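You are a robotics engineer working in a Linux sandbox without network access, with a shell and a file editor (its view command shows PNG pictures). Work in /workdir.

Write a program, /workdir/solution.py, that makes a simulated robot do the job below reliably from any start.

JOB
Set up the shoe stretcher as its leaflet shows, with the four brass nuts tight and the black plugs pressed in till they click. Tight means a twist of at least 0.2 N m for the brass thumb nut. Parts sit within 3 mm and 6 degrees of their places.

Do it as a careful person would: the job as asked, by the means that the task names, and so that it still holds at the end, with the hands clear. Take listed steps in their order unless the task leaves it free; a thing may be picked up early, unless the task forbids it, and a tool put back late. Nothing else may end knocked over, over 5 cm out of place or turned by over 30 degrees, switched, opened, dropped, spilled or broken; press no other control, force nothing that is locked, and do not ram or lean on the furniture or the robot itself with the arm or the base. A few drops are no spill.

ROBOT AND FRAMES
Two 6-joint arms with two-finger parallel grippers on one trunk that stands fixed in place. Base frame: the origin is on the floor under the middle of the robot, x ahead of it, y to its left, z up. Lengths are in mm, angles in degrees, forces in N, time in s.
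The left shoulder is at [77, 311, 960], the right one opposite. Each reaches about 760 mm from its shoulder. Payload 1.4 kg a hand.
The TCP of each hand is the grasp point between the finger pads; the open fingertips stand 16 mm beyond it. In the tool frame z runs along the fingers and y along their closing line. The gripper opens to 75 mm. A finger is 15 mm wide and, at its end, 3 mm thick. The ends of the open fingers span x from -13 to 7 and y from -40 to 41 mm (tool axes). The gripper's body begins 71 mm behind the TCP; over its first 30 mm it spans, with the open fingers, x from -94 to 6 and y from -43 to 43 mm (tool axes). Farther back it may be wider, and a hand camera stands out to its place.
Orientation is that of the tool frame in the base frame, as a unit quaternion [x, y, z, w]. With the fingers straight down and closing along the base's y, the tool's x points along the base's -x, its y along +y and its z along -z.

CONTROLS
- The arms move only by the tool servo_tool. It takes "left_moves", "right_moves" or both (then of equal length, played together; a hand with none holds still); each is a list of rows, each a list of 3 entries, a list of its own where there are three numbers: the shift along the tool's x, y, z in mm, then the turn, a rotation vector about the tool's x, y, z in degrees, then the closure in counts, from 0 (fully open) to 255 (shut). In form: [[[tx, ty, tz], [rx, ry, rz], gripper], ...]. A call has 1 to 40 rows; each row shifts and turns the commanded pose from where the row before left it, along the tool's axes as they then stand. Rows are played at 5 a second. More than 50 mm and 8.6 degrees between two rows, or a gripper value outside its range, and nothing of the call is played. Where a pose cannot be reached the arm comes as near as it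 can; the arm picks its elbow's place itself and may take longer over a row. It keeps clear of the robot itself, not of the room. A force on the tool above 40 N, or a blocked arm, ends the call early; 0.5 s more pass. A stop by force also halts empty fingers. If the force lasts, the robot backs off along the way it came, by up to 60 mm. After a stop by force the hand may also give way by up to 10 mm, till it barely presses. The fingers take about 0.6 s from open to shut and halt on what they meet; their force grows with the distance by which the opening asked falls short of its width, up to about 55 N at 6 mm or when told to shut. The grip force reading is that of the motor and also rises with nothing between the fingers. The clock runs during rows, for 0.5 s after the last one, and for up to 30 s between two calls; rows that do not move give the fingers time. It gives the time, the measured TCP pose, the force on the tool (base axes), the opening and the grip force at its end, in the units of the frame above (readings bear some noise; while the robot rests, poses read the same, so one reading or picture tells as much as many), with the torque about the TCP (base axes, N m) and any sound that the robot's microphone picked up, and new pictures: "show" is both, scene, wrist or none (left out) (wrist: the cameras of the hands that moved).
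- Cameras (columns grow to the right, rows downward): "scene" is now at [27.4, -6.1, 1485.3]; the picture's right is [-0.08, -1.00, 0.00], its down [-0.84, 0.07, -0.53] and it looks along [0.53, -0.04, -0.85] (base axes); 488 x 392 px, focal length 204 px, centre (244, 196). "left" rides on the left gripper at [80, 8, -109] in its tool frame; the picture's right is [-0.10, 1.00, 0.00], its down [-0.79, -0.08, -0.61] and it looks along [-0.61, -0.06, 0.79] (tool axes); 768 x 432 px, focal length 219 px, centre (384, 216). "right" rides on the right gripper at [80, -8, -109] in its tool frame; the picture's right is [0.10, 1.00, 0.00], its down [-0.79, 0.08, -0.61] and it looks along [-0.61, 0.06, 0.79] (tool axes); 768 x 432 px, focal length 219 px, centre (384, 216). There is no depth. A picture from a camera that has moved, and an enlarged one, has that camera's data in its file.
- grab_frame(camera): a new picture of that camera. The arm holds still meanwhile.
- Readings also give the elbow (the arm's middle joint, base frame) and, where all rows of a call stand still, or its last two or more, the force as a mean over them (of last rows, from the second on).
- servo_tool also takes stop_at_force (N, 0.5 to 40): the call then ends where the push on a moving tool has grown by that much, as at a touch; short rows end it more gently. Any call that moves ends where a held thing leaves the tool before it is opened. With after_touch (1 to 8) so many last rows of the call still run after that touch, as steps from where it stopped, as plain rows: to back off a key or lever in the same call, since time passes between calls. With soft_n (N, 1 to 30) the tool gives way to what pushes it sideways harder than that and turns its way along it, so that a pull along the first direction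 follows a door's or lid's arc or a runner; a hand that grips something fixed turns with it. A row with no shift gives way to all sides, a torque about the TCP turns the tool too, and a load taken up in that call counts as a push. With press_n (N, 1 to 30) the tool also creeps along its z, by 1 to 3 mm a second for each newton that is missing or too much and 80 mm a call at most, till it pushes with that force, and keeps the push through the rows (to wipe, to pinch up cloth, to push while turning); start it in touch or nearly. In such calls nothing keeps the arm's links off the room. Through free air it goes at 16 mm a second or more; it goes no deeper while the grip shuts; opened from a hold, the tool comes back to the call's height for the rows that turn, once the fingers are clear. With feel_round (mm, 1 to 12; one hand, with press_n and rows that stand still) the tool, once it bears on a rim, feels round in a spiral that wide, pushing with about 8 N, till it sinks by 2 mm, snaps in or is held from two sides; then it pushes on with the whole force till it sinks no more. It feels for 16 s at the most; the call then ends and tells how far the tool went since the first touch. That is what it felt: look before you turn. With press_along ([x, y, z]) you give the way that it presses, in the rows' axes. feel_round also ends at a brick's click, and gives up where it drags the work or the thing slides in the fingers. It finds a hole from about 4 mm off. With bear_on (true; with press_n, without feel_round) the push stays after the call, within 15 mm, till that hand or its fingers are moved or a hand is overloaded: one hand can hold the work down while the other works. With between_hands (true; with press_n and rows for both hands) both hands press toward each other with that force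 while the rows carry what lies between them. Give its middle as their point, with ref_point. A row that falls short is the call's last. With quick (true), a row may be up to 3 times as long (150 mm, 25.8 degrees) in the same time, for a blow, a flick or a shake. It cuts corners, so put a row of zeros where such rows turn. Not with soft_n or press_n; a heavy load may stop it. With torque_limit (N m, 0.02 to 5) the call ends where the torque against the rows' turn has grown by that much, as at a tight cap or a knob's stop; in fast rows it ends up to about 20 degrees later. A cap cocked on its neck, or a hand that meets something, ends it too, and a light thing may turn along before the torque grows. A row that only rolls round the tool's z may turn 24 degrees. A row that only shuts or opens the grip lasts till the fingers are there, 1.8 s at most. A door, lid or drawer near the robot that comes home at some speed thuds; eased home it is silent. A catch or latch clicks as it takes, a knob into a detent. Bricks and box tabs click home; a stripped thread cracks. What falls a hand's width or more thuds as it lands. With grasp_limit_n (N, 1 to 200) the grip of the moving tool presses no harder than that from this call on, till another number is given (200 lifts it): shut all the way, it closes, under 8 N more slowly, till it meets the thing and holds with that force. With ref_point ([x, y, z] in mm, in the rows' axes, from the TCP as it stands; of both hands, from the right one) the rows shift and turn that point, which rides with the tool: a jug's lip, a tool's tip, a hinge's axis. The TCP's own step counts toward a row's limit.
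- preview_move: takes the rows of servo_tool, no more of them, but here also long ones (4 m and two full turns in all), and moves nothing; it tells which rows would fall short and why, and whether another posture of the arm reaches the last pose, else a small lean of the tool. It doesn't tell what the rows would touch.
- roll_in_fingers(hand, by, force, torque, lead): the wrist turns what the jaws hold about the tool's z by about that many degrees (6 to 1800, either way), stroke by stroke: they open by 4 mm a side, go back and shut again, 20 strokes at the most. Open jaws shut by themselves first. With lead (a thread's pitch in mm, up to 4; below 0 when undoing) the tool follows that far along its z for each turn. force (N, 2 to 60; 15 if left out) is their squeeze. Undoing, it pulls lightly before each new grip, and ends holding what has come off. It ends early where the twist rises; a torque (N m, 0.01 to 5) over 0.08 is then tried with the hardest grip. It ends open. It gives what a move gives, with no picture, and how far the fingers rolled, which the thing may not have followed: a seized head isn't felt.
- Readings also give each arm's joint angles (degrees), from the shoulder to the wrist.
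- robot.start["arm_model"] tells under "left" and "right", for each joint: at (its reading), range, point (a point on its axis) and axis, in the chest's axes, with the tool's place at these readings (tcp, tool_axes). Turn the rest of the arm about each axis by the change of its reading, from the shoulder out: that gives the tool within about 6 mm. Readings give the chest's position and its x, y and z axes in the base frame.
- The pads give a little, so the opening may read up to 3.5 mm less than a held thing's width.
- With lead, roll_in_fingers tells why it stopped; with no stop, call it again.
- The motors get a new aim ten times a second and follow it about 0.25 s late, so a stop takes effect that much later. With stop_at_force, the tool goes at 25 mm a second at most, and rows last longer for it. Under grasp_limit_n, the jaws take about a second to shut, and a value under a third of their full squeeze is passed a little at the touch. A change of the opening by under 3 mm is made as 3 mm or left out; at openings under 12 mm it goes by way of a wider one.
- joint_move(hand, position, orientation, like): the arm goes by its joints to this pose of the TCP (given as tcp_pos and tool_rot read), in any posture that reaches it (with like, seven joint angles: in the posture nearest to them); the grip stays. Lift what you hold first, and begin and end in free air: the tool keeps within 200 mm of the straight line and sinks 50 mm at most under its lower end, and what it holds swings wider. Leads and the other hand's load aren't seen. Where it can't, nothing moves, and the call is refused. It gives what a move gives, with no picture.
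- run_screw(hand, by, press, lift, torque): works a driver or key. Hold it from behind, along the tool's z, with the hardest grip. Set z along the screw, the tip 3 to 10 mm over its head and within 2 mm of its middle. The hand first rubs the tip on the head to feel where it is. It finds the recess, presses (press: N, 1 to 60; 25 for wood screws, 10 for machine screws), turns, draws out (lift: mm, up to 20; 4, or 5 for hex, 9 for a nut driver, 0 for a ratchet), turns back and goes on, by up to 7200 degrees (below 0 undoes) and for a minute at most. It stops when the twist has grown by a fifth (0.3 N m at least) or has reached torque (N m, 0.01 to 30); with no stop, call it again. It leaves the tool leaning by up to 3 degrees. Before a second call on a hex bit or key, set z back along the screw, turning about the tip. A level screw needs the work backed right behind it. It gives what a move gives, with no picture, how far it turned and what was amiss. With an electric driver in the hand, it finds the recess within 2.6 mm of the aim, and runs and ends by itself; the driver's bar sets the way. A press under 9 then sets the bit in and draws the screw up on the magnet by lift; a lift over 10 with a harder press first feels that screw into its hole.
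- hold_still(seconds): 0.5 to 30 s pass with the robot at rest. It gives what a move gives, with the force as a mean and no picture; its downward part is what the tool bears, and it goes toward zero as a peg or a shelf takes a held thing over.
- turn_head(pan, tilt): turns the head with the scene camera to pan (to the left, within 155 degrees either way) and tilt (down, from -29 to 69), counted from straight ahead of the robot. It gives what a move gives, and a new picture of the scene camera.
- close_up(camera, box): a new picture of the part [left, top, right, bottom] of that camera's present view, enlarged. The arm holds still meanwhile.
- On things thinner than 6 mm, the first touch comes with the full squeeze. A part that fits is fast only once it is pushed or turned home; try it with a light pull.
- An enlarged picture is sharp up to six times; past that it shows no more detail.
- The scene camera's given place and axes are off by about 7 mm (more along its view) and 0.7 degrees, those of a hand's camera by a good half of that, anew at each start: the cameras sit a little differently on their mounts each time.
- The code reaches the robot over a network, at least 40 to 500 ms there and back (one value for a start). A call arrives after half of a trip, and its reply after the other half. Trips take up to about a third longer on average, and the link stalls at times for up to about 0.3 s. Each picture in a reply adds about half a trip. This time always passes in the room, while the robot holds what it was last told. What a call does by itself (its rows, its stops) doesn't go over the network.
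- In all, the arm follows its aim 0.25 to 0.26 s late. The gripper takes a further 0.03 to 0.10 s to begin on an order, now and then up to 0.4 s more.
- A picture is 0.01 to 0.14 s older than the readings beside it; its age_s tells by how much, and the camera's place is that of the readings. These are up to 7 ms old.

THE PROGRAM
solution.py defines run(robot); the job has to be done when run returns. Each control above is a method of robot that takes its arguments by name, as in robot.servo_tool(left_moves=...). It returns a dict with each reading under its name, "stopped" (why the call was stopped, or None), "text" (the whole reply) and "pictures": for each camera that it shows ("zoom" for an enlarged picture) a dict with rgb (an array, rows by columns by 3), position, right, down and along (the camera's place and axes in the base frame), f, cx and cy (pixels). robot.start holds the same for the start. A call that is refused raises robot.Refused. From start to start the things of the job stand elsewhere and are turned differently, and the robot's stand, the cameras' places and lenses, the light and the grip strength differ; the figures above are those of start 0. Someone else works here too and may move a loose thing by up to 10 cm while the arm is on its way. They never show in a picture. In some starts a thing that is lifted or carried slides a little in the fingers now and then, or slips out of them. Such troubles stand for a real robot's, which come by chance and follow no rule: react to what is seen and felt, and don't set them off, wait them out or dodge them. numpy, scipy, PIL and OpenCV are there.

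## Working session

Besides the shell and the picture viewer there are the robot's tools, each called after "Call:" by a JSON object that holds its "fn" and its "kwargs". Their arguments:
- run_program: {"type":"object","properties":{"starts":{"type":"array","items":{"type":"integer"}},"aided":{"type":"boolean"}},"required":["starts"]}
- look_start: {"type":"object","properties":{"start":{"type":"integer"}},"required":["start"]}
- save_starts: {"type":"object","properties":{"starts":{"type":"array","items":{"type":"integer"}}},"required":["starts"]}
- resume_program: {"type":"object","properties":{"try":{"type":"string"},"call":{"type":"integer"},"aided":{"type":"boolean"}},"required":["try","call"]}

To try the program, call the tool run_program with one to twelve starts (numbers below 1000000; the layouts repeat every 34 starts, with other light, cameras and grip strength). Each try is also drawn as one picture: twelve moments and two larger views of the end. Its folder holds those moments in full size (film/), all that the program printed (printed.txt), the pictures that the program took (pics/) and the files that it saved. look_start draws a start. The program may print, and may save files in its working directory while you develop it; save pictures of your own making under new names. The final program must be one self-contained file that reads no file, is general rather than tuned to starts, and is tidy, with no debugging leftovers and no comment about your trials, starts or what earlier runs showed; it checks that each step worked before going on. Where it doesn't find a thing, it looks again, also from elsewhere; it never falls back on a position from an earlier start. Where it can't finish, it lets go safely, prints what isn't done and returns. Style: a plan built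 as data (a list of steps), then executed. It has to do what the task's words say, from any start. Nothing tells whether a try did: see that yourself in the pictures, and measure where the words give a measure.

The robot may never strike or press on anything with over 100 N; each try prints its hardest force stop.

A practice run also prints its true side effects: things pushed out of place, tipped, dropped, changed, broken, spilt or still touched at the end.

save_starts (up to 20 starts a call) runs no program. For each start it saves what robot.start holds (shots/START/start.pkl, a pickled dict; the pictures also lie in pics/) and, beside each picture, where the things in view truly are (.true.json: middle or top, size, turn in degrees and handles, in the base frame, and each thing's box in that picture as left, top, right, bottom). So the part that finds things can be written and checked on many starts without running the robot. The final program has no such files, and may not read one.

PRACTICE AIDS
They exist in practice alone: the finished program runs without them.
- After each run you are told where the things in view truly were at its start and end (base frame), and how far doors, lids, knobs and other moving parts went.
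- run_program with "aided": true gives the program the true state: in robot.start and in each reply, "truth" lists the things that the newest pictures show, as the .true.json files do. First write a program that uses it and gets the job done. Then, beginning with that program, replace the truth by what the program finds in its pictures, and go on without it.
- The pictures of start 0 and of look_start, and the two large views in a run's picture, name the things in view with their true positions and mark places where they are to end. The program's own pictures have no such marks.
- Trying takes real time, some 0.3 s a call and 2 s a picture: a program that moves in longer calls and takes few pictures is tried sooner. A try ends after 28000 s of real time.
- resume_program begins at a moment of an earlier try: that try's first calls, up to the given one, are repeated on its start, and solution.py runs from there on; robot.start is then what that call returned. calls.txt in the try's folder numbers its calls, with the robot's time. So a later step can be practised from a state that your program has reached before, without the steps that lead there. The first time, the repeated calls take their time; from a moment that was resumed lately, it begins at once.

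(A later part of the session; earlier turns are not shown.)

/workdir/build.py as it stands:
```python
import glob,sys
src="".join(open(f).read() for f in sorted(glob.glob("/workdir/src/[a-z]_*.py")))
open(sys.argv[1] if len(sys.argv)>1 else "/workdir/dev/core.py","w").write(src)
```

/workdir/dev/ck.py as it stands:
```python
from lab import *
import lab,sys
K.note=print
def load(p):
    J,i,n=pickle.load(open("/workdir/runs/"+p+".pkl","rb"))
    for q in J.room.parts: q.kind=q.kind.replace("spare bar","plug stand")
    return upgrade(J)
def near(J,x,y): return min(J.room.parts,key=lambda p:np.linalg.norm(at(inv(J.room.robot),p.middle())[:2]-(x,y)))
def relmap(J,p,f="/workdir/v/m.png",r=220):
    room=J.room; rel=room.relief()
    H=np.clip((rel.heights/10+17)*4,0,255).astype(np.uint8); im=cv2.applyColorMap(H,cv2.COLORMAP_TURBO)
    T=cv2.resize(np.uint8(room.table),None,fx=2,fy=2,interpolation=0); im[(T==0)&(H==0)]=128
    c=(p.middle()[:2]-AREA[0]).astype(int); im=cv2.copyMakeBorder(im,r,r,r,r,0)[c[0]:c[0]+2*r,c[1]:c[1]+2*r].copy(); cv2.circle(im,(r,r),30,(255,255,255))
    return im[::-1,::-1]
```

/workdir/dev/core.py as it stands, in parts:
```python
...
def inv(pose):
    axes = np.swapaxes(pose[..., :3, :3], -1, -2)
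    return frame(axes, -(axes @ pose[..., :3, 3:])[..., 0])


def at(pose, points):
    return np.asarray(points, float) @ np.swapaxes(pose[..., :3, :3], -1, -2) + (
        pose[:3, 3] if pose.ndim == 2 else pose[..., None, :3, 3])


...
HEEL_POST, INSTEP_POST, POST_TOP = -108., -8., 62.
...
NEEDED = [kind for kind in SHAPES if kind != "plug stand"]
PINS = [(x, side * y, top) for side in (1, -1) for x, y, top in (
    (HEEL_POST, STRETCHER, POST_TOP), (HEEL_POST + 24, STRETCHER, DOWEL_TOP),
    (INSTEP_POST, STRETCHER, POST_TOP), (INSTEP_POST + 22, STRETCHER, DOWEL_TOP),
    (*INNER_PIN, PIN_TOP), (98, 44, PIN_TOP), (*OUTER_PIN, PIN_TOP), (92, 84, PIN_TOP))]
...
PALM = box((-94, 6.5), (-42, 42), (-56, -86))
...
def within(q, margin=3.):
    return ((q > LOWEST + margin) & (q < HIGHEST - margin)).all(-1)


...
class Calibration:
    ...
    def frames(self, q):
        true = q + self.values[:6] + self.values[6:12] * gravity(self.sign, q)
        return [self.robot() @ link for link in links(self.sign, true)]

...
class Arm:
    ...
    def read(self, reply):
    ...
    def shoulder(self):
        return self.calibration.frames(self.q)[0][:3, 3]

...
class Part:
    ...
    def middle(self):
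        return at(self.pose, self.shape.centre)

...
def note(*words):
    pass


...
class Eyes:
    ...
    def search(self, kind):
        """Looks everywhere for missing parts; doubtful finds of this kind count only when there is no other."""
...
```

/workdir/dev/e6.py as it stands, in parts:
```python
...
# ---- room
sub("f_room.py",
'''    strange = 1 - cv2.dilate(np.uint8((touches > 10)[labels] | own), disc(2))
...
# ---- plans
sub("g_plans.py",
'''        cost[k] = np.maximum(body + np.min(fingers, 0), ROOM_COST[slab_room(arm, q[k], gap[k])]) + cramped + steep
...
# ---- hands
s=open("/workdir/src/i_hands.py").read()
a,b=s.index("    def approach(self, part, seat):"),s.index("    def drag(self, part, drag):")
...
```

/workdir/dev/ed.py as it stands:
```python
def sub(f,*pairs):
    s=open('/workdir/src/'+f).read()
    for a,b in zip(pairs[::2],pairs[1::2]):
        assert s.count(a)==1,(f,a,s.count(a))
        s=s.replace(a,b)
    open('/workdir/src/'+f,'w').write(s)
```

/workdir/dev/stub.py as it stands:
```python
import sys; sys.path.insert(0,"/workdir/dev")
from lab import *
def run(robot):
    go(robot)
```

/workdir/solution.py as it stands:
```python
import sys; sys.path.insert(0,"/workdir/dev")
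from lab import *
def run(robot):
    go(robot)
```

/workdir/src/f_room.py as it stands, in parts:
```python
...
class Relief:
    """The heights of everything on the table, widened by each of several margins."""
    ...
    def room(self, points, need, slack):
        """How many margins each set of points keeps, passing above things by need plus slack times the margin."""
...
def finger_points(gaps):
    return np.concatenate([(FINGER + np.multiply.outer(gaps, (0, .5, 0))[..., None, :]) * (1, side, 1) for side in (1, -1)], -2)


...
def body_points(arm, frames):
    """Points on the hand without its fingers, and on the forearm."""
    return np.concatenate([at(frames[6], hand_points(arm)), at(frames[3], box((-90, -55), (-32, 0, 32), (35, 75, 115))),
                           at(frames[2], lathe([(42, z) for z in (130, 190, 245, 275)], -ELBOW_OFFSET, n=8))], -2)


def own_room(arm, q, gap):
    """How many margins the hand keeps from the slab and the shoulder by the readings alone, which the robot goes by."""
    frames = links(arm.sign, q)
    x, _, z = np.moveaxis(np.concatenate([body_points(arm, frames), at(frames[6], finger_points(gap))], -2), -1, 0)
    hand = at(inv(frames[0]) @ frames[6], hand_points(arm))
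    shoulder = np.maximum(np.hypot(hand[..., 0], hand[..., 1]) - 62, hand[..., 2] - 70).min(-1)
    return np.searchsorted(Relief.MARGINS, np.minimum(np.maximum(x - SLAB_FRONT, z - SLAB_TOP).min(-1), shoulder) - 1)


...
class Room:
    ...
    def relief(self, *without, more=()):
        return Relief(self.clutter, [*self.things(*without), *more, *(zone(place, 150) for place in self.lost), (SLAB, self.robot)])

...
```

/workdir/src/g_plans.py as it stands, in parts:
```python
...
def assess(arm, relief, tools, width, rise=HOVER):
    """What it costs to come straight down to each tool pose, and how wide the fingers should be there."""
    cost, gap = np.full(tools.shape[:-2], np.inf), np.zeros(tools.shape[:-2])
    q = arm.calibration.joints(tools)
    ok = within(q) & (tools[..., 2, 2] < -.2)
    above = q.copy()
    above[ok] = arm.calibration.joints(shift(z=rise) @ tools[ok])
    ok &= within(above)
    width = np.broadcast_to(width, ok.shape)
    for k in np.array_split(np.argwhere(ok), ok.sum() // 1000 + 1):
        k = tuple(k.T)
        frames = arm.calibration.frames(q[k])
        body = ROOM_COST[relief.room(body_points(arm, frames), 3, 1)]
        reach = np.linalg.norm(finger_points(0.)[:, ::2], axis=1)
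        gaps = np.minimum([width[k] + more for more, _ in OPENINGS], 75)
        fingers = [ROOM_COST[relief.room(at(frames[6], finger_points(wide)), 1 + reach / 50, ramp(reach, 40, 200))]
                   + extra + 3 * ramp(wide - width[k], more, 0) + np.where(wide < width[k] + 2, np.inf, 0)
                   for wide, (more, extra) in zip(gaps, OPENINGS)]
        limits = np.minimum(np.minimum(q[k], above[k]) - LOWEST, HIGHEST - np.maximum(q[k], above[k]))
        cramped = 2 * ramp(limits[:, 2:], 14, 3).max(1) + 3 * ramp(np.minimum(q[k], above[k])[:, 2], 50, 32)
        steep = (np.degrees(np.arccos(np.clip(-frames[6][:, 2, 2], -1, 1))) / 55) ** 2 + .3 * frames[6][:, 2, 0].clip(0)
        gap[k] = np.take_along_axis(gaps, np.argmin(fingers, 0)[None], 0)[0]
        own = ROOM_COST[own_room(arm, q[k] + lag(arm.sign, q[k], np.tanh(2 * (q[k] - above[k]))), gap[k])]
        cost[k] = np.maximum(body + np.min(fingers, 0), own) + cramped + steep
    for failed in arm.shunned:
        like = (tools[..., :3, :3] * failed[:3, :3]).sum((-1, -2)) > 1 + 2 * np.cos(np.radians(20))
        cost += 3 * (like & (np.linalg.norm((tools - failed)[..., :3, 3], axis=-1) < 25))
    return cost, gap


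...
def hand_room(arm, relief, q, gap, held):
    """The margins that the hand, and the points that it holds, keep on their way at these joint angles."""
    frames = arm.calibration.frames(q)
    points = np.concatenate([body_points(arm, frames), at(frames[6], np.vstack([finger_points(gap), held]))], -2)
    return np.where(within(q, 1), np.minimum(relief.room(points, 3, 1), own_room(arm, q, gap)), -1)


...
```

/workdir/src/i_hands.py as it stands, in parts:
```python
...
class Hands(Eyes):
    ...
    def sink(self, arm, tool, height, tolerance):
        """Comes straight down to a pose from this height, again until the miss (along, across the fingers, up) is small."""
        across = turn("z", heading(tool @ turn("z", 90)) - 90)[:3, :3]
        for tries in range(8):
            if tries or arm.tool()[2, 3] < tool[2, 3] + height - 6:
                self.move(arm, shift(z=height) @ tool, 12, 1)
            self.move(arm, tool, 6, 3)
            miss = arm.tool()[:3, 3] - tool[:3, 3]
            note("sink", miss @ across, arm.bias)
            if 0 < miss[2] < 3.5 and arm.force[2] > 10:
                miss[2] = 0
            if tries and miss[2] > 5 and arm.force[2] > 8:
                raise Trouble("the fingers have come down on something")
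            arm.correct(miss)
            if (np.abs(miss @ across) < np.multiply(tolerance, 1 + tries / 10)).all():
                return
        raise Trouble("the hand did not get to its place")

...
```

```bash
cd /workdir/dev; cat ed.py; cat > e1.py <<'E'
from ed import *
sub("f_room.py",'''def own_room(arm, q, gap):''','''def body_room(arm, relief, frames):
    """How many margins the hand keeps without its fingers; the posts are thin enough to need a test of their own."""
    tops = at(inv(frames[6]), [pin for pin in PINS if pin[2] == POST_TOP])
    palm = (np.abs(tops - PALM.mean(0)) - np.ptp(PALM, axis=0) / 2 - (4, 4, 2)).max(-1).min(-1)
    return np.minimum(relief.room(body_points(arm, frames), 3, 1), np.searchsorted(Relief.MARGINS, palm))


def own_room(arm, q, gap):''')
sub("g_plans.py",'''ROOM_COST[relief.room(body_points(arm, frames), 3, 1)]''','''ROOM_COST[body_room(arm, relief, frames)]''',
'''    points = np.concatenate([body_points(arm, frames), at(frames[6], np.vstack([finger_points(gap), held]))], -2)
    return np.where(within(q, 1), np.minimum(relief.room(points, 3, 1), own_room(arm, q, gap)), -1)''',
'''    fingers = relief.room(at(frames[6], np.vstack([finger_points(gap), held])), 3, 1)
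    return np.where(within(q, 1), np.min([fingers, body_room(arm, relief, frames), own_room(arm, q, gap)], 0), -1)''')
sub("i_hands.py",'''            if tries and miss[2] > 5 and arm.force[2] > 8:''','''            if tries and miss[2] > 3.5 and arm.force[2] > 7:''')
E
python3 e1.py; python3 ../build.py; cat > t24.py <<'E'
from ck import *
import glob
for f in sorted(glob.glob("/workdir/runs/05[35]_start*/ck/s3.pkl")):
    try: J=load(f[14:-4])
    except Exception as e: print(f,e); continue
    B=J.arms[0].calibration.base
    out=[]
    for a in J.arms:
        s=at(inv(B),a.shoulder()); out.append("%s %s off %s"%(a.name,s,a.calibration.values[:6]))
    far=sorted([(min(np.linalg.norm((a.shoulder()-p.middle())[:2]) for a in J.arms),p.kind) for p in J.room.parts if p.kind in NEEDED])[::-1][:3]
    print(f[14:26],*out,[(int(d),k) for d,k in far])
E
python3 t24.py
```

```text
def sub(f,*pairs):
    s=open('/workdir/src/'+f).read()
    for a,b in zip(pairs[::2],pairs[1::2]):
        assert s.count(a)==1,(f,a,s.count(a))
        s=s.replace(a,b)
    open('/workdir/src/'+f,'w').write(s)
053_start0/c left [ 51.2 289.5 959.8] off [-0.1  0.7 -0.7 -2.1  0.8  1.6] right [  66.2 -311.3  956.1] off [ 0.2  0.3 -0.3  0.5  0.8  4.7] [(655, 'wedge'), (630, 'right outer toe'), (593, 'left inner toe')]
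053_start11/ left [ 57.6 300.7 961.3] off [-0.1  0.4 -0.5 -2.3  0.6  1.4] right [  67.3 -297.9  958.4] off [-0.   0.2 -0.9 -0.3 -0.5 -1.1] [(675, 'plug'), (587, 'plug'), (562, 'instep block')]
053_start12/ left [ 71.3 298.1 956.2] off [-0.1  0.5 -0.4  4.1 -0.6 -1.3] right [  48.6 -296.   959.5] off [ 0.1  0.3 -0.4 -1.2  1.8 -1.7] [(702, 'instep block'), (692, 'wedge'), (674, 'plug')]
053_start15/ left [ 29.8 292.8 961. ] off [-0.1  0.6 -1.2 -5.7 -0.4  0.6] right [  64.4 -307.4  955.1] off [-0.3  0.3 -0.8  4.1 -1.7  2.1] [(677, 'instep block'), (656, 'instep block'), (541, 'left inner toe')]
053_start2/c left [ 96.6 286.8 952.8] off [-0.1  0.2 -0.1  6.9  0.7 -0.2] right [  67.7 -308.   958.3] off [-0.   0.3 -0.5  0.6 -0.8 -3.1] [(588, 'plug'), (529, 'instep block'), (513, 'left inner toe')]
053_start3/c left [ 76.5 308.9 955.6] off [-0.   0.3 -0.7  2.8 -0.2  1. ] right [  71.5 -290.4  959. ] off [-0.   0.4 -0.8  1.3  1.5 -2.1] [(580, 'plug'), (540, 'plug'), (519, 'nut')]
053_start5/c left [ 53.3 306.6 959.7] off [-0.1  0.3 -0.7 -0.   0.4  3.4] right [  64.4 -294.5  957.7] off [ 0.1  0.5 -0.8  1.2  0.4 -1. ] [(646, 'wedge'), (630, 'instep block'), (599, 'instep block')]
053_start6/c left [ 53.6 305.  956.8] off [-0.1  0.5 -0.8  1.4 -0.8  1.4] right [  52.3 -298.8  957.3] off [ 0.1  0.4 -0.5 -0.5  0.4  2.1] [(644, 'wedge'), (537, 'instep block'), (519, 'instep block')]
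053_start7/c left [ 60.5 304.9 958.5] off [ 0.1  0.1 -0.6 -1.3  0.6 -3.3] right [  64.9 -291.6  958.1] off [-0.1  0.4 -0.6 -0.6  0.1 -1.4] [(559, 'plug'), (550, 'wedge'), (463, 'instep block')]
053_start8/c left [ 68.1 302.7 956.1] off [ 0.2  0.7 -0.4  5.1  1.6 -2.4] right [  38.  -297.5  961. ] off [-0.1  0.5 -0.5 -1.7  0.6  1.4] [(709, 'instep block'), (633, 'plug'), (581, 'left inner toe')]
055_start1/c left [ 45.6 282.9 960.3] off [-0.1  0.2 -0.5 -2.1  0.4 -2.1] right [  26.7 -317.4  960.2] off [ 0.   0.3 -1.1 -5.2 -1.5 -0.6] [(764, 'plug'), (734, 'wedge'), (701, 'instep block')]
055_start13/ left [ 60.9 302.3 960.4] off [-0.2  0.7  0.   1.8 -1.5  0.9] right [  62.3 -300.8  957.5] off [-0.1  0.3 -0.5  1.7 -1.7 -1.1] [(721, 'plug'), (671, 'instep block'), (582, 'instep block')]
055_start14/ left [ 77.4 301.  955.8] off [-0.1  0.6 -0.4  2.9 -1.1 -1. ] right [  58.8 -300.1  958.7] off [-0.   0.5 -0.8 -1.3 -0.3 -1.4] [(529, 'instep block'), (521, 'instep block'), (466, 'plug')]
055_start17/ left [ 64.  292.1 957.4] off [ 0.   0.3 -0.3  3.2  2.5  0.8] right [  68.1 -311.3  954.5] off [-0.1  0.4 -0.4  3.4 -3.6  1.6] [(611, 'heel block'), (517, 'instep block'), (493, 'instep block')]
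055_start18/ left [ 57.3 299.9 959.3] off [ 0.   0.6 -0.6  0.6 -0.3  0.9] right [  39.4 -302.3  959.7] off [-0.1  0.1 -0.7 -2.6 -0.3 -1.6] [(613, 'instep block'), (608, 'wedge'), (505, 'plug')]
055_start19/ left [ 58.4 286.9 960.4] off [ 0.1  0.6 -0.3 -0.8  3.  -0.1] right [  53. -312.  959.] off [-0.2  0.1 -0.4 -1.2 -2.2 -0.6] [(613, 'instep block'), (594, 'instep block'), (479, 'left inner toe')]
055_start3/c left [ 77.  309.3 955.3] off [ 0.   0.4 -0.8  2.8 -0.1  1.1] right [  71.7 -291.7  958.6] off [ 0.   0.4 -1.   1.4  1.5 -1.9] [(580, 'plug'), (539, 'plug'), (519, 'nut')]
055_start7/c left [ 60.7 305.  958.6] off [ 0.1  0.2 -0.6 -1.4  0.6 -3.2] right [  65.2 -291.7  957.8] off [-0.1  0.3 -0.7 -0.5  0.1 -1.4] [(559, 'plug'), (550, 'wedge'), (462, 'instep block')]
```

```bash
cd /workdir; cat > release.py <<'E'
"""dev only: writes the self-contained solution.py from src/, without the note() statements"""
import ast,glob,re,sys,subprocess
src="".join(open(f).read() for f in sorted(glob.glob("/workdir/src/[a-z]_*.py")))
lines=src.split("\n"); drop=set()
for n in ast.walk(ast.parse(src)):
    if isinstance(n,ast.Expr) and isinstance(n.value,ast.Call) and getattr(n.value.func,"id","")=="note": drop|=set(range(n.lineno-1,n.end_lineno))
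    if isinstance(n,ast.FunctionDef) and n.name=="note": drop|=set(range(n.lineno-1,n.end_lineno+2))
out="\n".join(l for i,l in enumerate(lines) if i not in drop)
ast.parse(out); assert not re.search(r"\bnote\(",out)
open(sys.argv[1] if len(sys.argv)>1 else "/workdir/solution.py","w").write(out); print(len(out.split("\n")),"lines")
E
python3 release.py /tmp/sol.py; python3 -m pyflakes /tmp/sol.py 2>&1 | head; cp dev/stub.py solution.py
```

```text
2384 lines
python3.13: No module named pyflakes
```

Call:
{"fn": "run_program", "kwargs": {"starts": [20,21,22,23,24,25,26,27]}}

```text
start 20: the program ran to its end; ended at 2503 s after 872 calls; force stops 0; side effects: none; picture: runs/056_start20/film.png
truly, at the start (base frame, mm): left outer toe half middle [491.0, 291.0, 753.0], turned -86.0 degrees; left inner toe half middle [481.0, 199.0, 753.0], turned -75.0 degrees; spreader wedge middle [570.0, 360.0, 753.0], turned -31.0 degrees; instep block middle [319.0, 448.0, 750.0], turned 2.0 degrees; heel riser middle [324.0, 210.0, 746.0], turned -167.0 degrees; heel block middle [353.0, 308.0, 757.0], turned -91.0 degrees; right outer toe half middle [504.0, -236.0, 753.0], turned -93.0 degrees; right inner toe half middle [500.0, -153.0, 753.0], turned -94.0 degrees; spreader wedge middle [260.0, -261.0, 753.0], turned 76.0 degrees; instep block middle [465.0, -336.0, 750.0], turned -79.0 degrees; heel riser middle [342.0, -162.0, 746.0], turned -106.0 degrees; heel block middle [219.0, -20.0, 757.0], turned -14.0 degrees; pressure plug middle [252.0, 156.0, 749.0], turned 150.0 degrees; pressure plug middle [516.0, 381.0, 749.0], turned 123.0 degrees; brass thumb nut middle [245.0, 410.0, 747.0], turned -55.0 degrees; brass thumb nut middle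 [254.0, 258.0, 747.0], turned 65.0 degrees
truly, at the end (base frame, mm): left outer toe half middle [478.0, 121.0, 771.0], turned -90.0 degrees; left inner toe half middle [480.0, 73.0, 771.0], turned -91.0 degrees; spreader wedge middle [425.0, 97.0, 771.0], turned -90.0 degrees; instep block middle [429.0, 96.0, 794.0], turned -91.0 degrees; heel riser middle [325.0, 96.0, 764.0], turned -90.0 degrees; heel block middle [326.0, 96.0, 787.0], turned -90.0 degrees; right outer toe half middle [478.0, -60.0, 771.0], turned -90.0 degrees; right inner toe half middle [481.0, -12.0, 771.0], turned -90.0 degrees; spreader wedge middle [425.0, -36.0, 771.0], turned -91.0 degrees; instep block middle [430.0, -36.0, 794.0], turned -90.0 degrees; heel riser middle [326.0, -36.0, 764.0], turned -90.0 degrees; heel block middle [326.0, -36.0, 787.0], turned -90.0 degrees; brass thumb nut middle [316.0, 96.0, 811.0], turned -99.0 degrees; brass thumb nut middle [416.0, 96.0, 811.0], turned -171.0 degrees; pressure plug middle [488.0, -9.0, 786.0], turned -127.0 degrees; pressure plug middle [481.0, -64.0, 786.0], turned -162.0 degrees
DONE

start 21: the program ran to its end; ended at 2475 s after 961 calls; force stops 0; side effects: none; picture: runs/056_start21/film.png
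truly, at the start (base frame, mm): left outer toe half middle [412.0, 160.0, 753.0], turned -96.0 degrees; left inner toe half middle [452.0, 57.0, 753.0], turned -81.0 degrees; spreader wedge middle [305.0, 293.0, 753.0], turned 155.0 degrees; instep block middle [488.0, 236.0, 750.0], turned -90.0 degrees; heel riser middle [214.0, 148.0, 746.0], turned 163.0 degrees; heel block middle [302.0, 50.0, 757.0], turned -85.0 degrees; right outer toe half middle [434.0, -384.0, 753.0], turned -95.0 degrees; right inner toe half middle [442.0, -314.0, 753.0], turned -89.0 degrees; spreader wedge middle [415.0, -460.0, 753.0], turned 106.0 degrees; instep block middle [617.0, -395.0, 750.0], turned 136.0 degrees; heel riser middle [279.0, -300.0, 746.0], turned -75.0 degrees; heel block middle [306.0, -400.0, 757.0], turned -5.0 degrees; pressure plug middle [637.0, 211.0, 749.0], turned -40.0 degrees; pressure plug middle [392.0, 281.0, 749.0], turned 163.0 degrees; brass thumb nut middle [197.0, -20.0, 747.0], turned 35.0 degrees; brass thumb nut middle [463.0, 304.0, 747.0], turned 57.0 degrees
truly, at the end (base frame, mm): left outer toe half middle [427.0, -29.0, 771.0], turned -90.0 degrees; left inner toe half middle [431.0, -77.0, 771.0], turned -90.0 degrees; spreader wedge middle [375.0, -186.0, 771.0], turned -90.0 degrees; instep block middle [379.0, -54.0, 794.0], turned -90.0 degrees; heel riser middle [276.0, -186.0, 764.0], turned -90.0 degrees; heel block middle [277.0, -54.0, 787.0], turned -90.0 degrees; right outer toe half middle [427.0, -210.0, 771.0], turned -90.0 degrees; right inner toe half middle [431.0, -162.0, 771.0], turned -90.0 degrees; spreader wedge middle [375.0, -54.0, 771.0], turned -90.0 degrees; instep block middle [379.0, -186.0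, 794.0], turned -91.0 degrees; heel riser middle [275.0, -54.0, 764.0], turned -90.0 degrees; heel block middle [276.0, -186.0, 787.0], turned -91.0 degrees; pressure plug middle [429.0, -214.0, 786.0], turned -126.0 degrees; brass thumb nut middle [266.0, -186.0, 811.0], turned 14.0 degrees; brass thumb nut middle [266.0, -54.0, 811.0], turned 147.0 degrees; brass thumb nut middle [366.0, -186.0, 811.0], turned -159.0 degrees
fit the heel riser (right stretcher): the arm did not get to its place
DONE

start 22: the program ran to its end; ended at 2780 s after 1004 calls; force stops 0; side effects: none; picture: runs/056_start22/film.png
truly, at the start (base frame, mm): left outer toe half middle [555.0, 223.0, 753.0], turned -116.0 degrees; left inner toe half middle [510.0, 113.0, 753.0], turned -89.0 degrees; spreader wedge middle [707.0, 275.0, 753.0], turned 169.0 degrees; instep block middle [572.0, 339.0, 750.0], turned 65.0 degrees; heel riser middle [333.0, 161.0, 746.0], turned 153.0 degrees; heel block middle [290.0, 295.0, 757.0], turned -155.0 degrees; right outer toe half middle [539.0, -346.0, 753.0], turned -92.0 degrees; right inner toe half middle [552.0, -248.0, 753.0], turned -78.0 degrees; spreader wedge middle [297.0, -332.0, 753.0], turned 68.0 degrees; instep block middle [495.0, -426.0, 750.0], turned -88.0 degrees; heel riser middle [318.0, -229.0, 746.0], turned -17.0 degrees; heel block middle [408.0, -321.0, 757.0], turned 175.0 degrees; pressure plug middle [666.0, 392.0, 749.0], turned -139.0 degrees; pressure plug middle [413.0, 333.0, 749.0], turned -37.0 degrees; brass thumb nut middle [296.0, 65.0, 747.0], turned 2.0 degrees; brass thumb nut middle [460.0, 372.0, 747.0], turned 77.0 degrees
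truly, at the end (base frame, mm): left outer toe half middle [528.0, 21.0, 771.0], turned -90.0 degrees; left inner toe half middle [531.0, -28.0, 771.0], turned -90.0 degrees; spreader wedge middle [476.0, -136.0, 771.0], turned -90.0 degrees; instep block middle [480.0, -136.0, 794.0], turned -93.0 degrees; heel riser middle [375.0, -4.0, 764.0], turned -89.0 degrees; heel block middle [376.0, -4.0, 787.0], turned -90.0 degrees; right outer toe half middle [528.0, -162.0, 771.0], turned -90.0 degrees; right inner toe half middle [531.0, -112.0, 771.0], turned -90.0 degrees; spreader wedge middle [476.0, -4.0, 771.0], turned -89.0 degrees; instep block middle [480.0, -4.0, 794.0], turned -90.0 degrees; heel riser middle [376.0, -136.0, 764.0], turned -90.0 degrees; heel block middle [376.0, -136.0, 787.0], turned -91.0 degrees; pressure plug middle [531.0, -166.0, 786.0], turned 94.0 degrees; brass thumb nut middle [466.0, -4.0, 811.0], turned -144.0 degrees; brass thumb nut middle [366.0, -4.0, 811.0], turned -171.0 degrees; pressure plug middle [538.0, -109.0, 786.0], turned -95.0 degrees
fit the inner toe half (right stretcher): stopped in row 8 (right hand): the held thing left the tool; the commanded pose is now the measured one
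DONE

start 23: the program ran to its end; ended at 2701 s after 978 calls; force stops 0; side effects: none; picture: runs/056_start23/film.png
truly, at the start (base frame, mm): left outer toe half middle [548.0, 350.0, 753.0], turned -97.0 degrees; left inner toe half middle [556.0, 255.0, 753.0], turned -100.0 degrees; spreader wedge middle [527.0, 494.0, 753.0], turned 77.0 degrees; instep block middle [712.0, 421.0, 750.0], turned -81.0 degrees; heel riser middle [408.0, 248.0, 746.0], turned 80.0 degrees; heel block middle [286.0, 450.0, 757.0], turned 167.0 degrees; right outer toe half middle [472.0, -187.0, 753.0], turned -84.0 degrees; right inner toe half middle [540.0, -93.0, 753.0], turned -95.0 degrees; spreader wedge middle [291.0, -266.0, 753.0], turned -14.0 degrees; instep block middle [776.0, -215.0, 750.0], turned -120.0 degrees; heel riser middle [322.0, -83.0, 746.0], turned -100.0 degrees; heel block middle [549.0, -288.0, 757.0], turned -173.0 degrees; pressure plug middle [671.0, 362.0, 749.0], turned 61.0 degrees; brass thumb nut middle [313.0, 232.0, 747.0], turned -179.0 degrees; brass thumb nut middle [438.0, 342.0, 747.0], turned -84.0 degrees; pressure plug middle [656.0, -253.0, 749.0], turned -19.0 degrees
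truly, at the end (base frame, mm): left outer toe half middle [528.0, 171.0, 771.0], turned -90.0 degrees; left inner toe half middle [530.0, 122.0, 771.0], turned -90.0 degrees; spreader wedge middle [476.0, 146.0, 771.0], turned -90.0 degrees; instep block middle [480.0, 145.0, 794.0], turned -90.0 degrees; heel riser middle [375.0, 145.0, 764.0], turned -90.0 degrees; heel block middle [376.0, 13.0, 787.0], turned -90.0 degrees; right outer toe half middle [528.0, -11.0, 771.0], turned -90.0 degrees; right inner toe half middle [530.0, 38.0, 771.0], turned -90.0 degrees; spreader wedge middle [475.0, 13.0, 771.0], turned -90.0 degrees; instep block middle [481.0, 14.0, 794.0], turned -91.0 degrees; heel riser middle [376.0, 14.0, 764.0], turned -90.0 degrees; heel block middle [377.0, 146.0, 787.0], turned -89.0 degrees; pressure plug middle [538.0, 41.0, 786.0], turned -138.0 degrees; brass thumb nut middle [466.0, 146.0, 811.0], turned 110.0 degrees; brass thumb nut middle [366.0, 146.0, 811.0], turned -143.0 degrees; pressure plug middle [531.0, -15.0, 786.0], turned -162.0 degrees
slip a nut over the heel post (right stretcher): stopped in row 7 (right hand): the held thing left the tool; the commanded pose is now the measured one
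DONE

start 24: the program ran to its end; ended at 3132 s after 1188 calls; force stops 1, the hardest at 40 N; side effects: none; picture: runs/056_start24/film.png
truly, at the start (base frame, mm): left outer toe half middle [541.0, 167.0, 753.0], turned -85.0 degrees; left inner toe half middle [597.0, 56.0, 753.0], turned -102.0 degrees; spreader wedge middle [588.0, 261.0, 753.0], turned 162.0 degrees; heel riser middle [454.0, 55.0, 746.0], turned -84.0 degrees; heel block middle [366.0, 151.0, 757.0], turned 4.0 degrees; right outer toe half middle [611.0, -361.0, 753.0], turned -86.0 degrees; right inner toe half middle [588.0, -286.0, 753.0], turned -94.0 degrees; spreader wedge middle [547.0, -510.0, 753.0], turned -40.0 degrees; instep block middle [323.0, -485.0, 750.0], turned 30.0 degrees; heel riser middle [364.0, -313.0, 746.0], turned 68.0 degrees; heel block middle [462.0, -385.0, 757.0], turned -89.0 degrees; pressure plug middle [332.0, 39.0, 749.0], turned -99.0 degrees; pressure plug middle [376.0, 300.0, 749.0], turned -138.0 degrees; brass thumb nut middle [381.0, 74.0, 747.0], turned -157.0 degrees; brass thumb nut middle [328.0, -107.0, 747.0], turned -116.0 degrees; pressure plug middle [438.0, -306.0, 749.0], turned 141.0 degrees
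truly, at the end (base frame, mm): left outer toe half middle [578.0, -29.0, 771.0], turned -90.0 degrees; left inner toe half middle [581.0, -78.0, 771.0], turned -90.0 degrees; spreader wedge middle [525.0, -187.0, 771.0], turned -90.0 degrees; instep block middle [530.0, -186.0, 794.0], turned -90.0 degrees; heel riser middle [426.0, -54.0, 764.0], turned -90.0 degrees; heel block middle [426.0, -54.0, 787.0], turned -90.0 degrees; right outer toe half middle [577.0, -210.0, 771.0], turned -90.0 degrees; right inner toe half middle [580.0, -162.0, 771.0], turned -90.0 degrees; spreader wedge middle [525.0, -54.0, 771.0], turned -90.0 degrees; instep block middle [530.0, -54.0, 794.0], turned -90.0 degrees; heel riser middle [426.0, -185.0, 764.0], turned -90.0 degrees; heel block middle [425.0, -186.0, 787.0], turned -91.0 degrees; pressure plug middle [589.0, -81.0, 786.0], turned 160.0 degrees; pressure plug middle [581.0, -25.0, 786.0], turned 119.0 degrees; pressure plug middle [587.0, -160.0, 786.0], turned -30.0 degrees; pressure plug middle [580.0, -214.0, 786.0], turned -117.0 degrees
press the inner plug till it clicks (left stretcher): the plug did not click
press the outer plug till it clicks (left stretcher): stopped in row 5 (right hand): the force on the tool passed its limit at 40 N (the readings are from after the stop); the commanded pose is now the measured one
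DONE

start 25: the program ran to its end; ended at 1227 s after 498 calls; force stops 0; side effects: none; picture: runs/056_start25/film.png
truly, at the start (base frame, mm): left outer toe half middle [610.0, 372.0, 753.0], turned -82.0 degrees; left inner toe half middle [593.0, 273.0, 753.0], turned -83.0 degrees; spreader wedge middle [793.0, 360.0, 753.0], turned -92.0 degrees; instep block middle [551.0, 459.0, 750.0], turned -87.0 degrees; heel riser middle [440.0, 240.0, 746.0], turned -86.0 degrees; heel block middle [439.0, 360.0, 757.0], turned -74.0 degrees; right outer toe half middle [583.0, -164.0, 753.0], turned -85.0 degrees; right inner toe half middle [596.0, -78.0, 753.0], turned -102.0 degrees; spreader wedge middle [374.0, -189.0, 753.0], turned -140.0 degrees; instep block middle [692.0, -280.0, 750.0], turned -55.0 degrees; heel riser middle [455.0, -123.0, 746.0], turned -89.0 degrees; heel block middle [452.0, -197.0, 757.0], turned -89.0 degrees; pressure plug middle [354.0, 142.0, 749.0], turned -80.0 degrees; pressure plug middle [718.0, 323.0, 749.0], turned -54.0 degrees; brass thumb nut middle [346.0, 519.0, 747.0], turned 39.0 degrees; brass thumb nut middle [365.0, 351.0, 747.0], turned 86.0 degrees
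truly, at the end (base frame, mm): left outer toe half middle [610.0, 372.0, 753.0], turned -82.0 degrees; left inner toe half middle [593.0, 273.0, 753.0], turned -83.0 degrees; spreader wedge middle [793.0, 360.0, 753.0], turned -92.0 degrees; instep block middle [551.0, 459.0, 750.0], turned -87.0 degrees; heel riser middle [426.0, 14.0, 764.0], turned -90.0 degrees; heel block middle [439.0, 360.0, 757.0], turned -74.0 degrees; right outer toe half middle [583.0, -164.0, 753.0], turned -85.0 degrees; right inner toe half middle [596.0, -78.0, 753.0], turned -102.0 degrees; spreader wedge middle [526.0, 145.0, 771.0], turned -90.0 degrees; instep block middle [692.0, -280.0, 750.0], turned -55.0 degrees; heel riser middle [426.0, 146.0, 764.0], turned -90.0 degrees; heel block middle [452.0, -197.0, 757.0], turned -89.0 degrees; pressure plug middle [339.0, -102.0, 749.0], turned -170.0 degrees; pressure plug middle [718.0, 323.0, 749.0], turned -54.0 degrees; brass thumb nut middle [346.0, 519.0, 747.0], turned 39.0 degrees; brass thumb nut middle [365.0, 351.0, 747.0], turned 86.0 degrees
fit the spreader wedge (right stretcher): the wedge is not where it was
fit the spreader wedge (right stretcher): the wedge is not where it was
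fit the spreader wedge (right stretcher): the wedge is not where it was
fit the spreader wedge (right stretcher): the wedge is not where it was
fit the spreader wedge (right stretcher): the wedge is not where it was
fit the spreader wedge (right stretcher): the wedge is not where it was
fit the spreader wedge (right stretcher): the wedge is not where it was
fit the spreader wedge (right stretcher): the wedge was missed
fit the spreader wedge (right stretcher): the wedge was missed
fit the spreader wedge (right stretcher): the wedge was missed
fit the spreader wedge (right stretcher): the wedge was missed
fit the spreader wedge (right stretcher): the wedge was missed
FAILED 7 fit the spreader wedge (right stretcher)

start 26: the program ran to its end; ended at 2770 s after 999 calls; force stops 0; side effects: none; picture: runs/056_start26/film.png
truly, at the start (base frame, mm): left outer toe half middle [430.0, 200.0, 753.0], turned -94.0 degrees; left inner toe half middle [516.0, 118.0, 753.0], turned -85.0 degrees; spreader wedge middle [477.0, 297.0, 753.0], turned -48.0 degrees; instep block middle [632.0, 239.0, 750.0], turned -119.0 degrees; heel riser middle [364.0, 110.0, 746.0], turned -110.0 degrees; heel block middle [292.0, 202.0, 757.0], turned 89.0 degrees; right outer toe half middle [444.0, -321.0, 753.0], turned -88.0 degrees; right inner toe half middle [450.0, -228.0, 753.0], turned -67.0 degrees; spreader wedge middle [250.0, -448.0, 753.0], turned 122.0 degrees; instep block middle [542.0, -425.0, 750.0], turned -170.0 degrees; heel riser middle [300.0, -265.0, 746.0], turned 149.0 degrees; heel block middle [434.0, -418.0, 757.0], turned 21.0 degrees; pressure plug middle [239.0, 362.0, 749.0], turned 176.0 degrees; pressure plug middle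 [282.0, 69.0, 749.0], turned -126.0 degrees; brass thumb nut middle [327.0, 341.0, 747.0], turned 142.0 degrees; brass thumb nut middle [274.0, 129.0, 747.0], turned 143.0 degrees
truly, at the end (base frame, mm): left outer toe half middle [478.0, 21.0, 771.0], turned -90.0 degrees; left inner toe half middle [480.0, -28.0, 771.0], turned -90.0 degrees; spreader wedge middle [425.0, -3.0, 771.0], turned -90.0 degrees; instep block middle [430.0, -4.0, 794.0], turned -90.0 degrees; heel riser middle [326.0, -4.0, 764.0], turned -91.0 degrees; heel block middle [326.0, -4.0, 787.0], turned -90.0 degrees; right outer toe half middle [478.0, -161.0, 771.0], turned -90.0 degrees; right inner toe half middle [480.0, -112.0, 771.0], turned -90.0 degrees; spreader wedge middle [425.0, -136.0, 771.0], turned -90.0 degrees; instep block middle [430.0, -137.0, 794.0], turned -90.0 degrees; heel riser middle [326.0, -136.0, 764.0], turned -90.0 degrees; heel block middle [326.0, -136.0, 787.0], turned -90.0 degrees; pressure plug middle [487.0, -30.0, 786.0], turned 109.0 degrees; pressure plug middle [481.0, 25.0, 786.0], turned 97.0 degrees; brass thumb nut middle [316.0, -136.0, 811.0], turned 110.0 degrees; brass thumb nut middle [416.0, -4.0, 811.0], turned 107.0 degrees
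fit the heel riser (left stretcher): the heel riser could not be held the right way
DONE

start 27: the program ran to its end; ended at 2206 s after 910 calls; force stops 0; side effects: none; picture: runs/056_start27/film.png
truly, at the start (base frame, mm): left outer toe half middle [538.0, 310.0, 753.0], turned -89.0 degrees; left inner toe half middle [520.0, 185.0, 753.0], turned -108.0 degrees; spreader wedge middle [492.0, 395.0, 753.0], turned -70.0 degrees; instep block middle [710.0, 408.0, 750.0], turned 113.0 degrees; heel riser middle [313.0, 190.0, 746.0], turned -57.0 degrees; heel block middle [366.0, 313.0, 757.0], turned -93.0 degrees; right outer toe half middle [492.0, -258.0, 753.0], turned -65.0 degrees; right inner toe half middle [514.0, -127.0, 753.0], turned -90.0 degrees; spreader wedge middle [238.0, -220.0, 753.0], turned -50.0 degrees; instep block middle [680.0, -210.0, 750.0], turned -92.0 degrees; heel riser middle [372.0, -133.0, 746.0], turned -98.0 degrees; heel block middle [361.0, -238.0, 757.0], turned -95.0 degrees; pressure plug middle [435.0, 423.0, 749.0], turned -141.0 degrees; pressure plug middle [257.0, 399.0, 749.0], turned 147.0 degrees; brass thumb nut middle [276.0, 304.0, 747.0], turned -5.0 degrees; brass thumb nut middle [217.0, 274.0, 747.0], turned 128.0 degrees
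truly, at the end (base frame, mm): left outer toe half middle [478.0, 121.0, 771.0], turned -90.0 degrees; left inner toe half middle [481.0, 72.0, 771.0], turned -90.0 degrees; spreader wedge middle [425.0, 97.0, 771.0], turned -90.0 degrees; instep block middle [710.0, 408.0, 750.0], turned 113.0 degrees; heel riser middle [325.0, 96.0, 764.0], turned -90.0 degrees; heel block middle [366.0, 313.0, 757.0], turned -93.0 degrees; right outer toe half middle [477.0, -61.0, 771.0], turned -90.0 degrees; right inner toe half middle [481.0, -12.0, 771.0], turned -90.0 degrees; spreader wedge middle [425.0, -36.0, 771.0], turned -90.0 degrees; instep block middle [680.0, -210.0, 750.0], turned -92.0 degrees; heel riser middle [326.0, -36.0, 764.0], turned -89.0 degrees; heel block middle [361.0, -238.0, 757.0], turned -95.0 degrees; pressure plug middle [481.0, 125.0, 786.0], turned 138.0 degrees; pressure plug middle [488.0, 70.0, 786.0], turned 50.0 degrees; brass thumb nut middle [276.0, 304.0, 747.0], turned -5.0 degrees; brass thumb nut middle [217.0, 274.0, 747.0], turned 128.0 degrees
stand a plug in the outer toe half (right stretcher): the plug is not where it was
stand a plug in the outer toe half (right stretcher): the plug is not where it was
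stand a plug in the outer toe half (right stretcher): no plug was found
stand a plug in the outer toe half (right stretcher): the plug is not where it was
stand a plug in the outer toe half (right stretcher): the plug is not where it was
stand a plug in the outer toe half (right stretcher): the plug is not where it was
stand a plug in the outer toe half (right stretcher): no plug was found
stand a plug in the outer toe half (right stretcher): the plug is not where it was
stand a plug in the outer toe half (right stretcher): the plug is not where it was
stand a plug in the outer toe half (right stretcher): the plug is not where it was
stand a plug in the outer toe half (right stretcher): the plug is not where it was
stand a plug in the outer toe half (right stretcher): the plug is not where it was
FAILED 18 stand a plug in the outer toe half (right stretcher)
```

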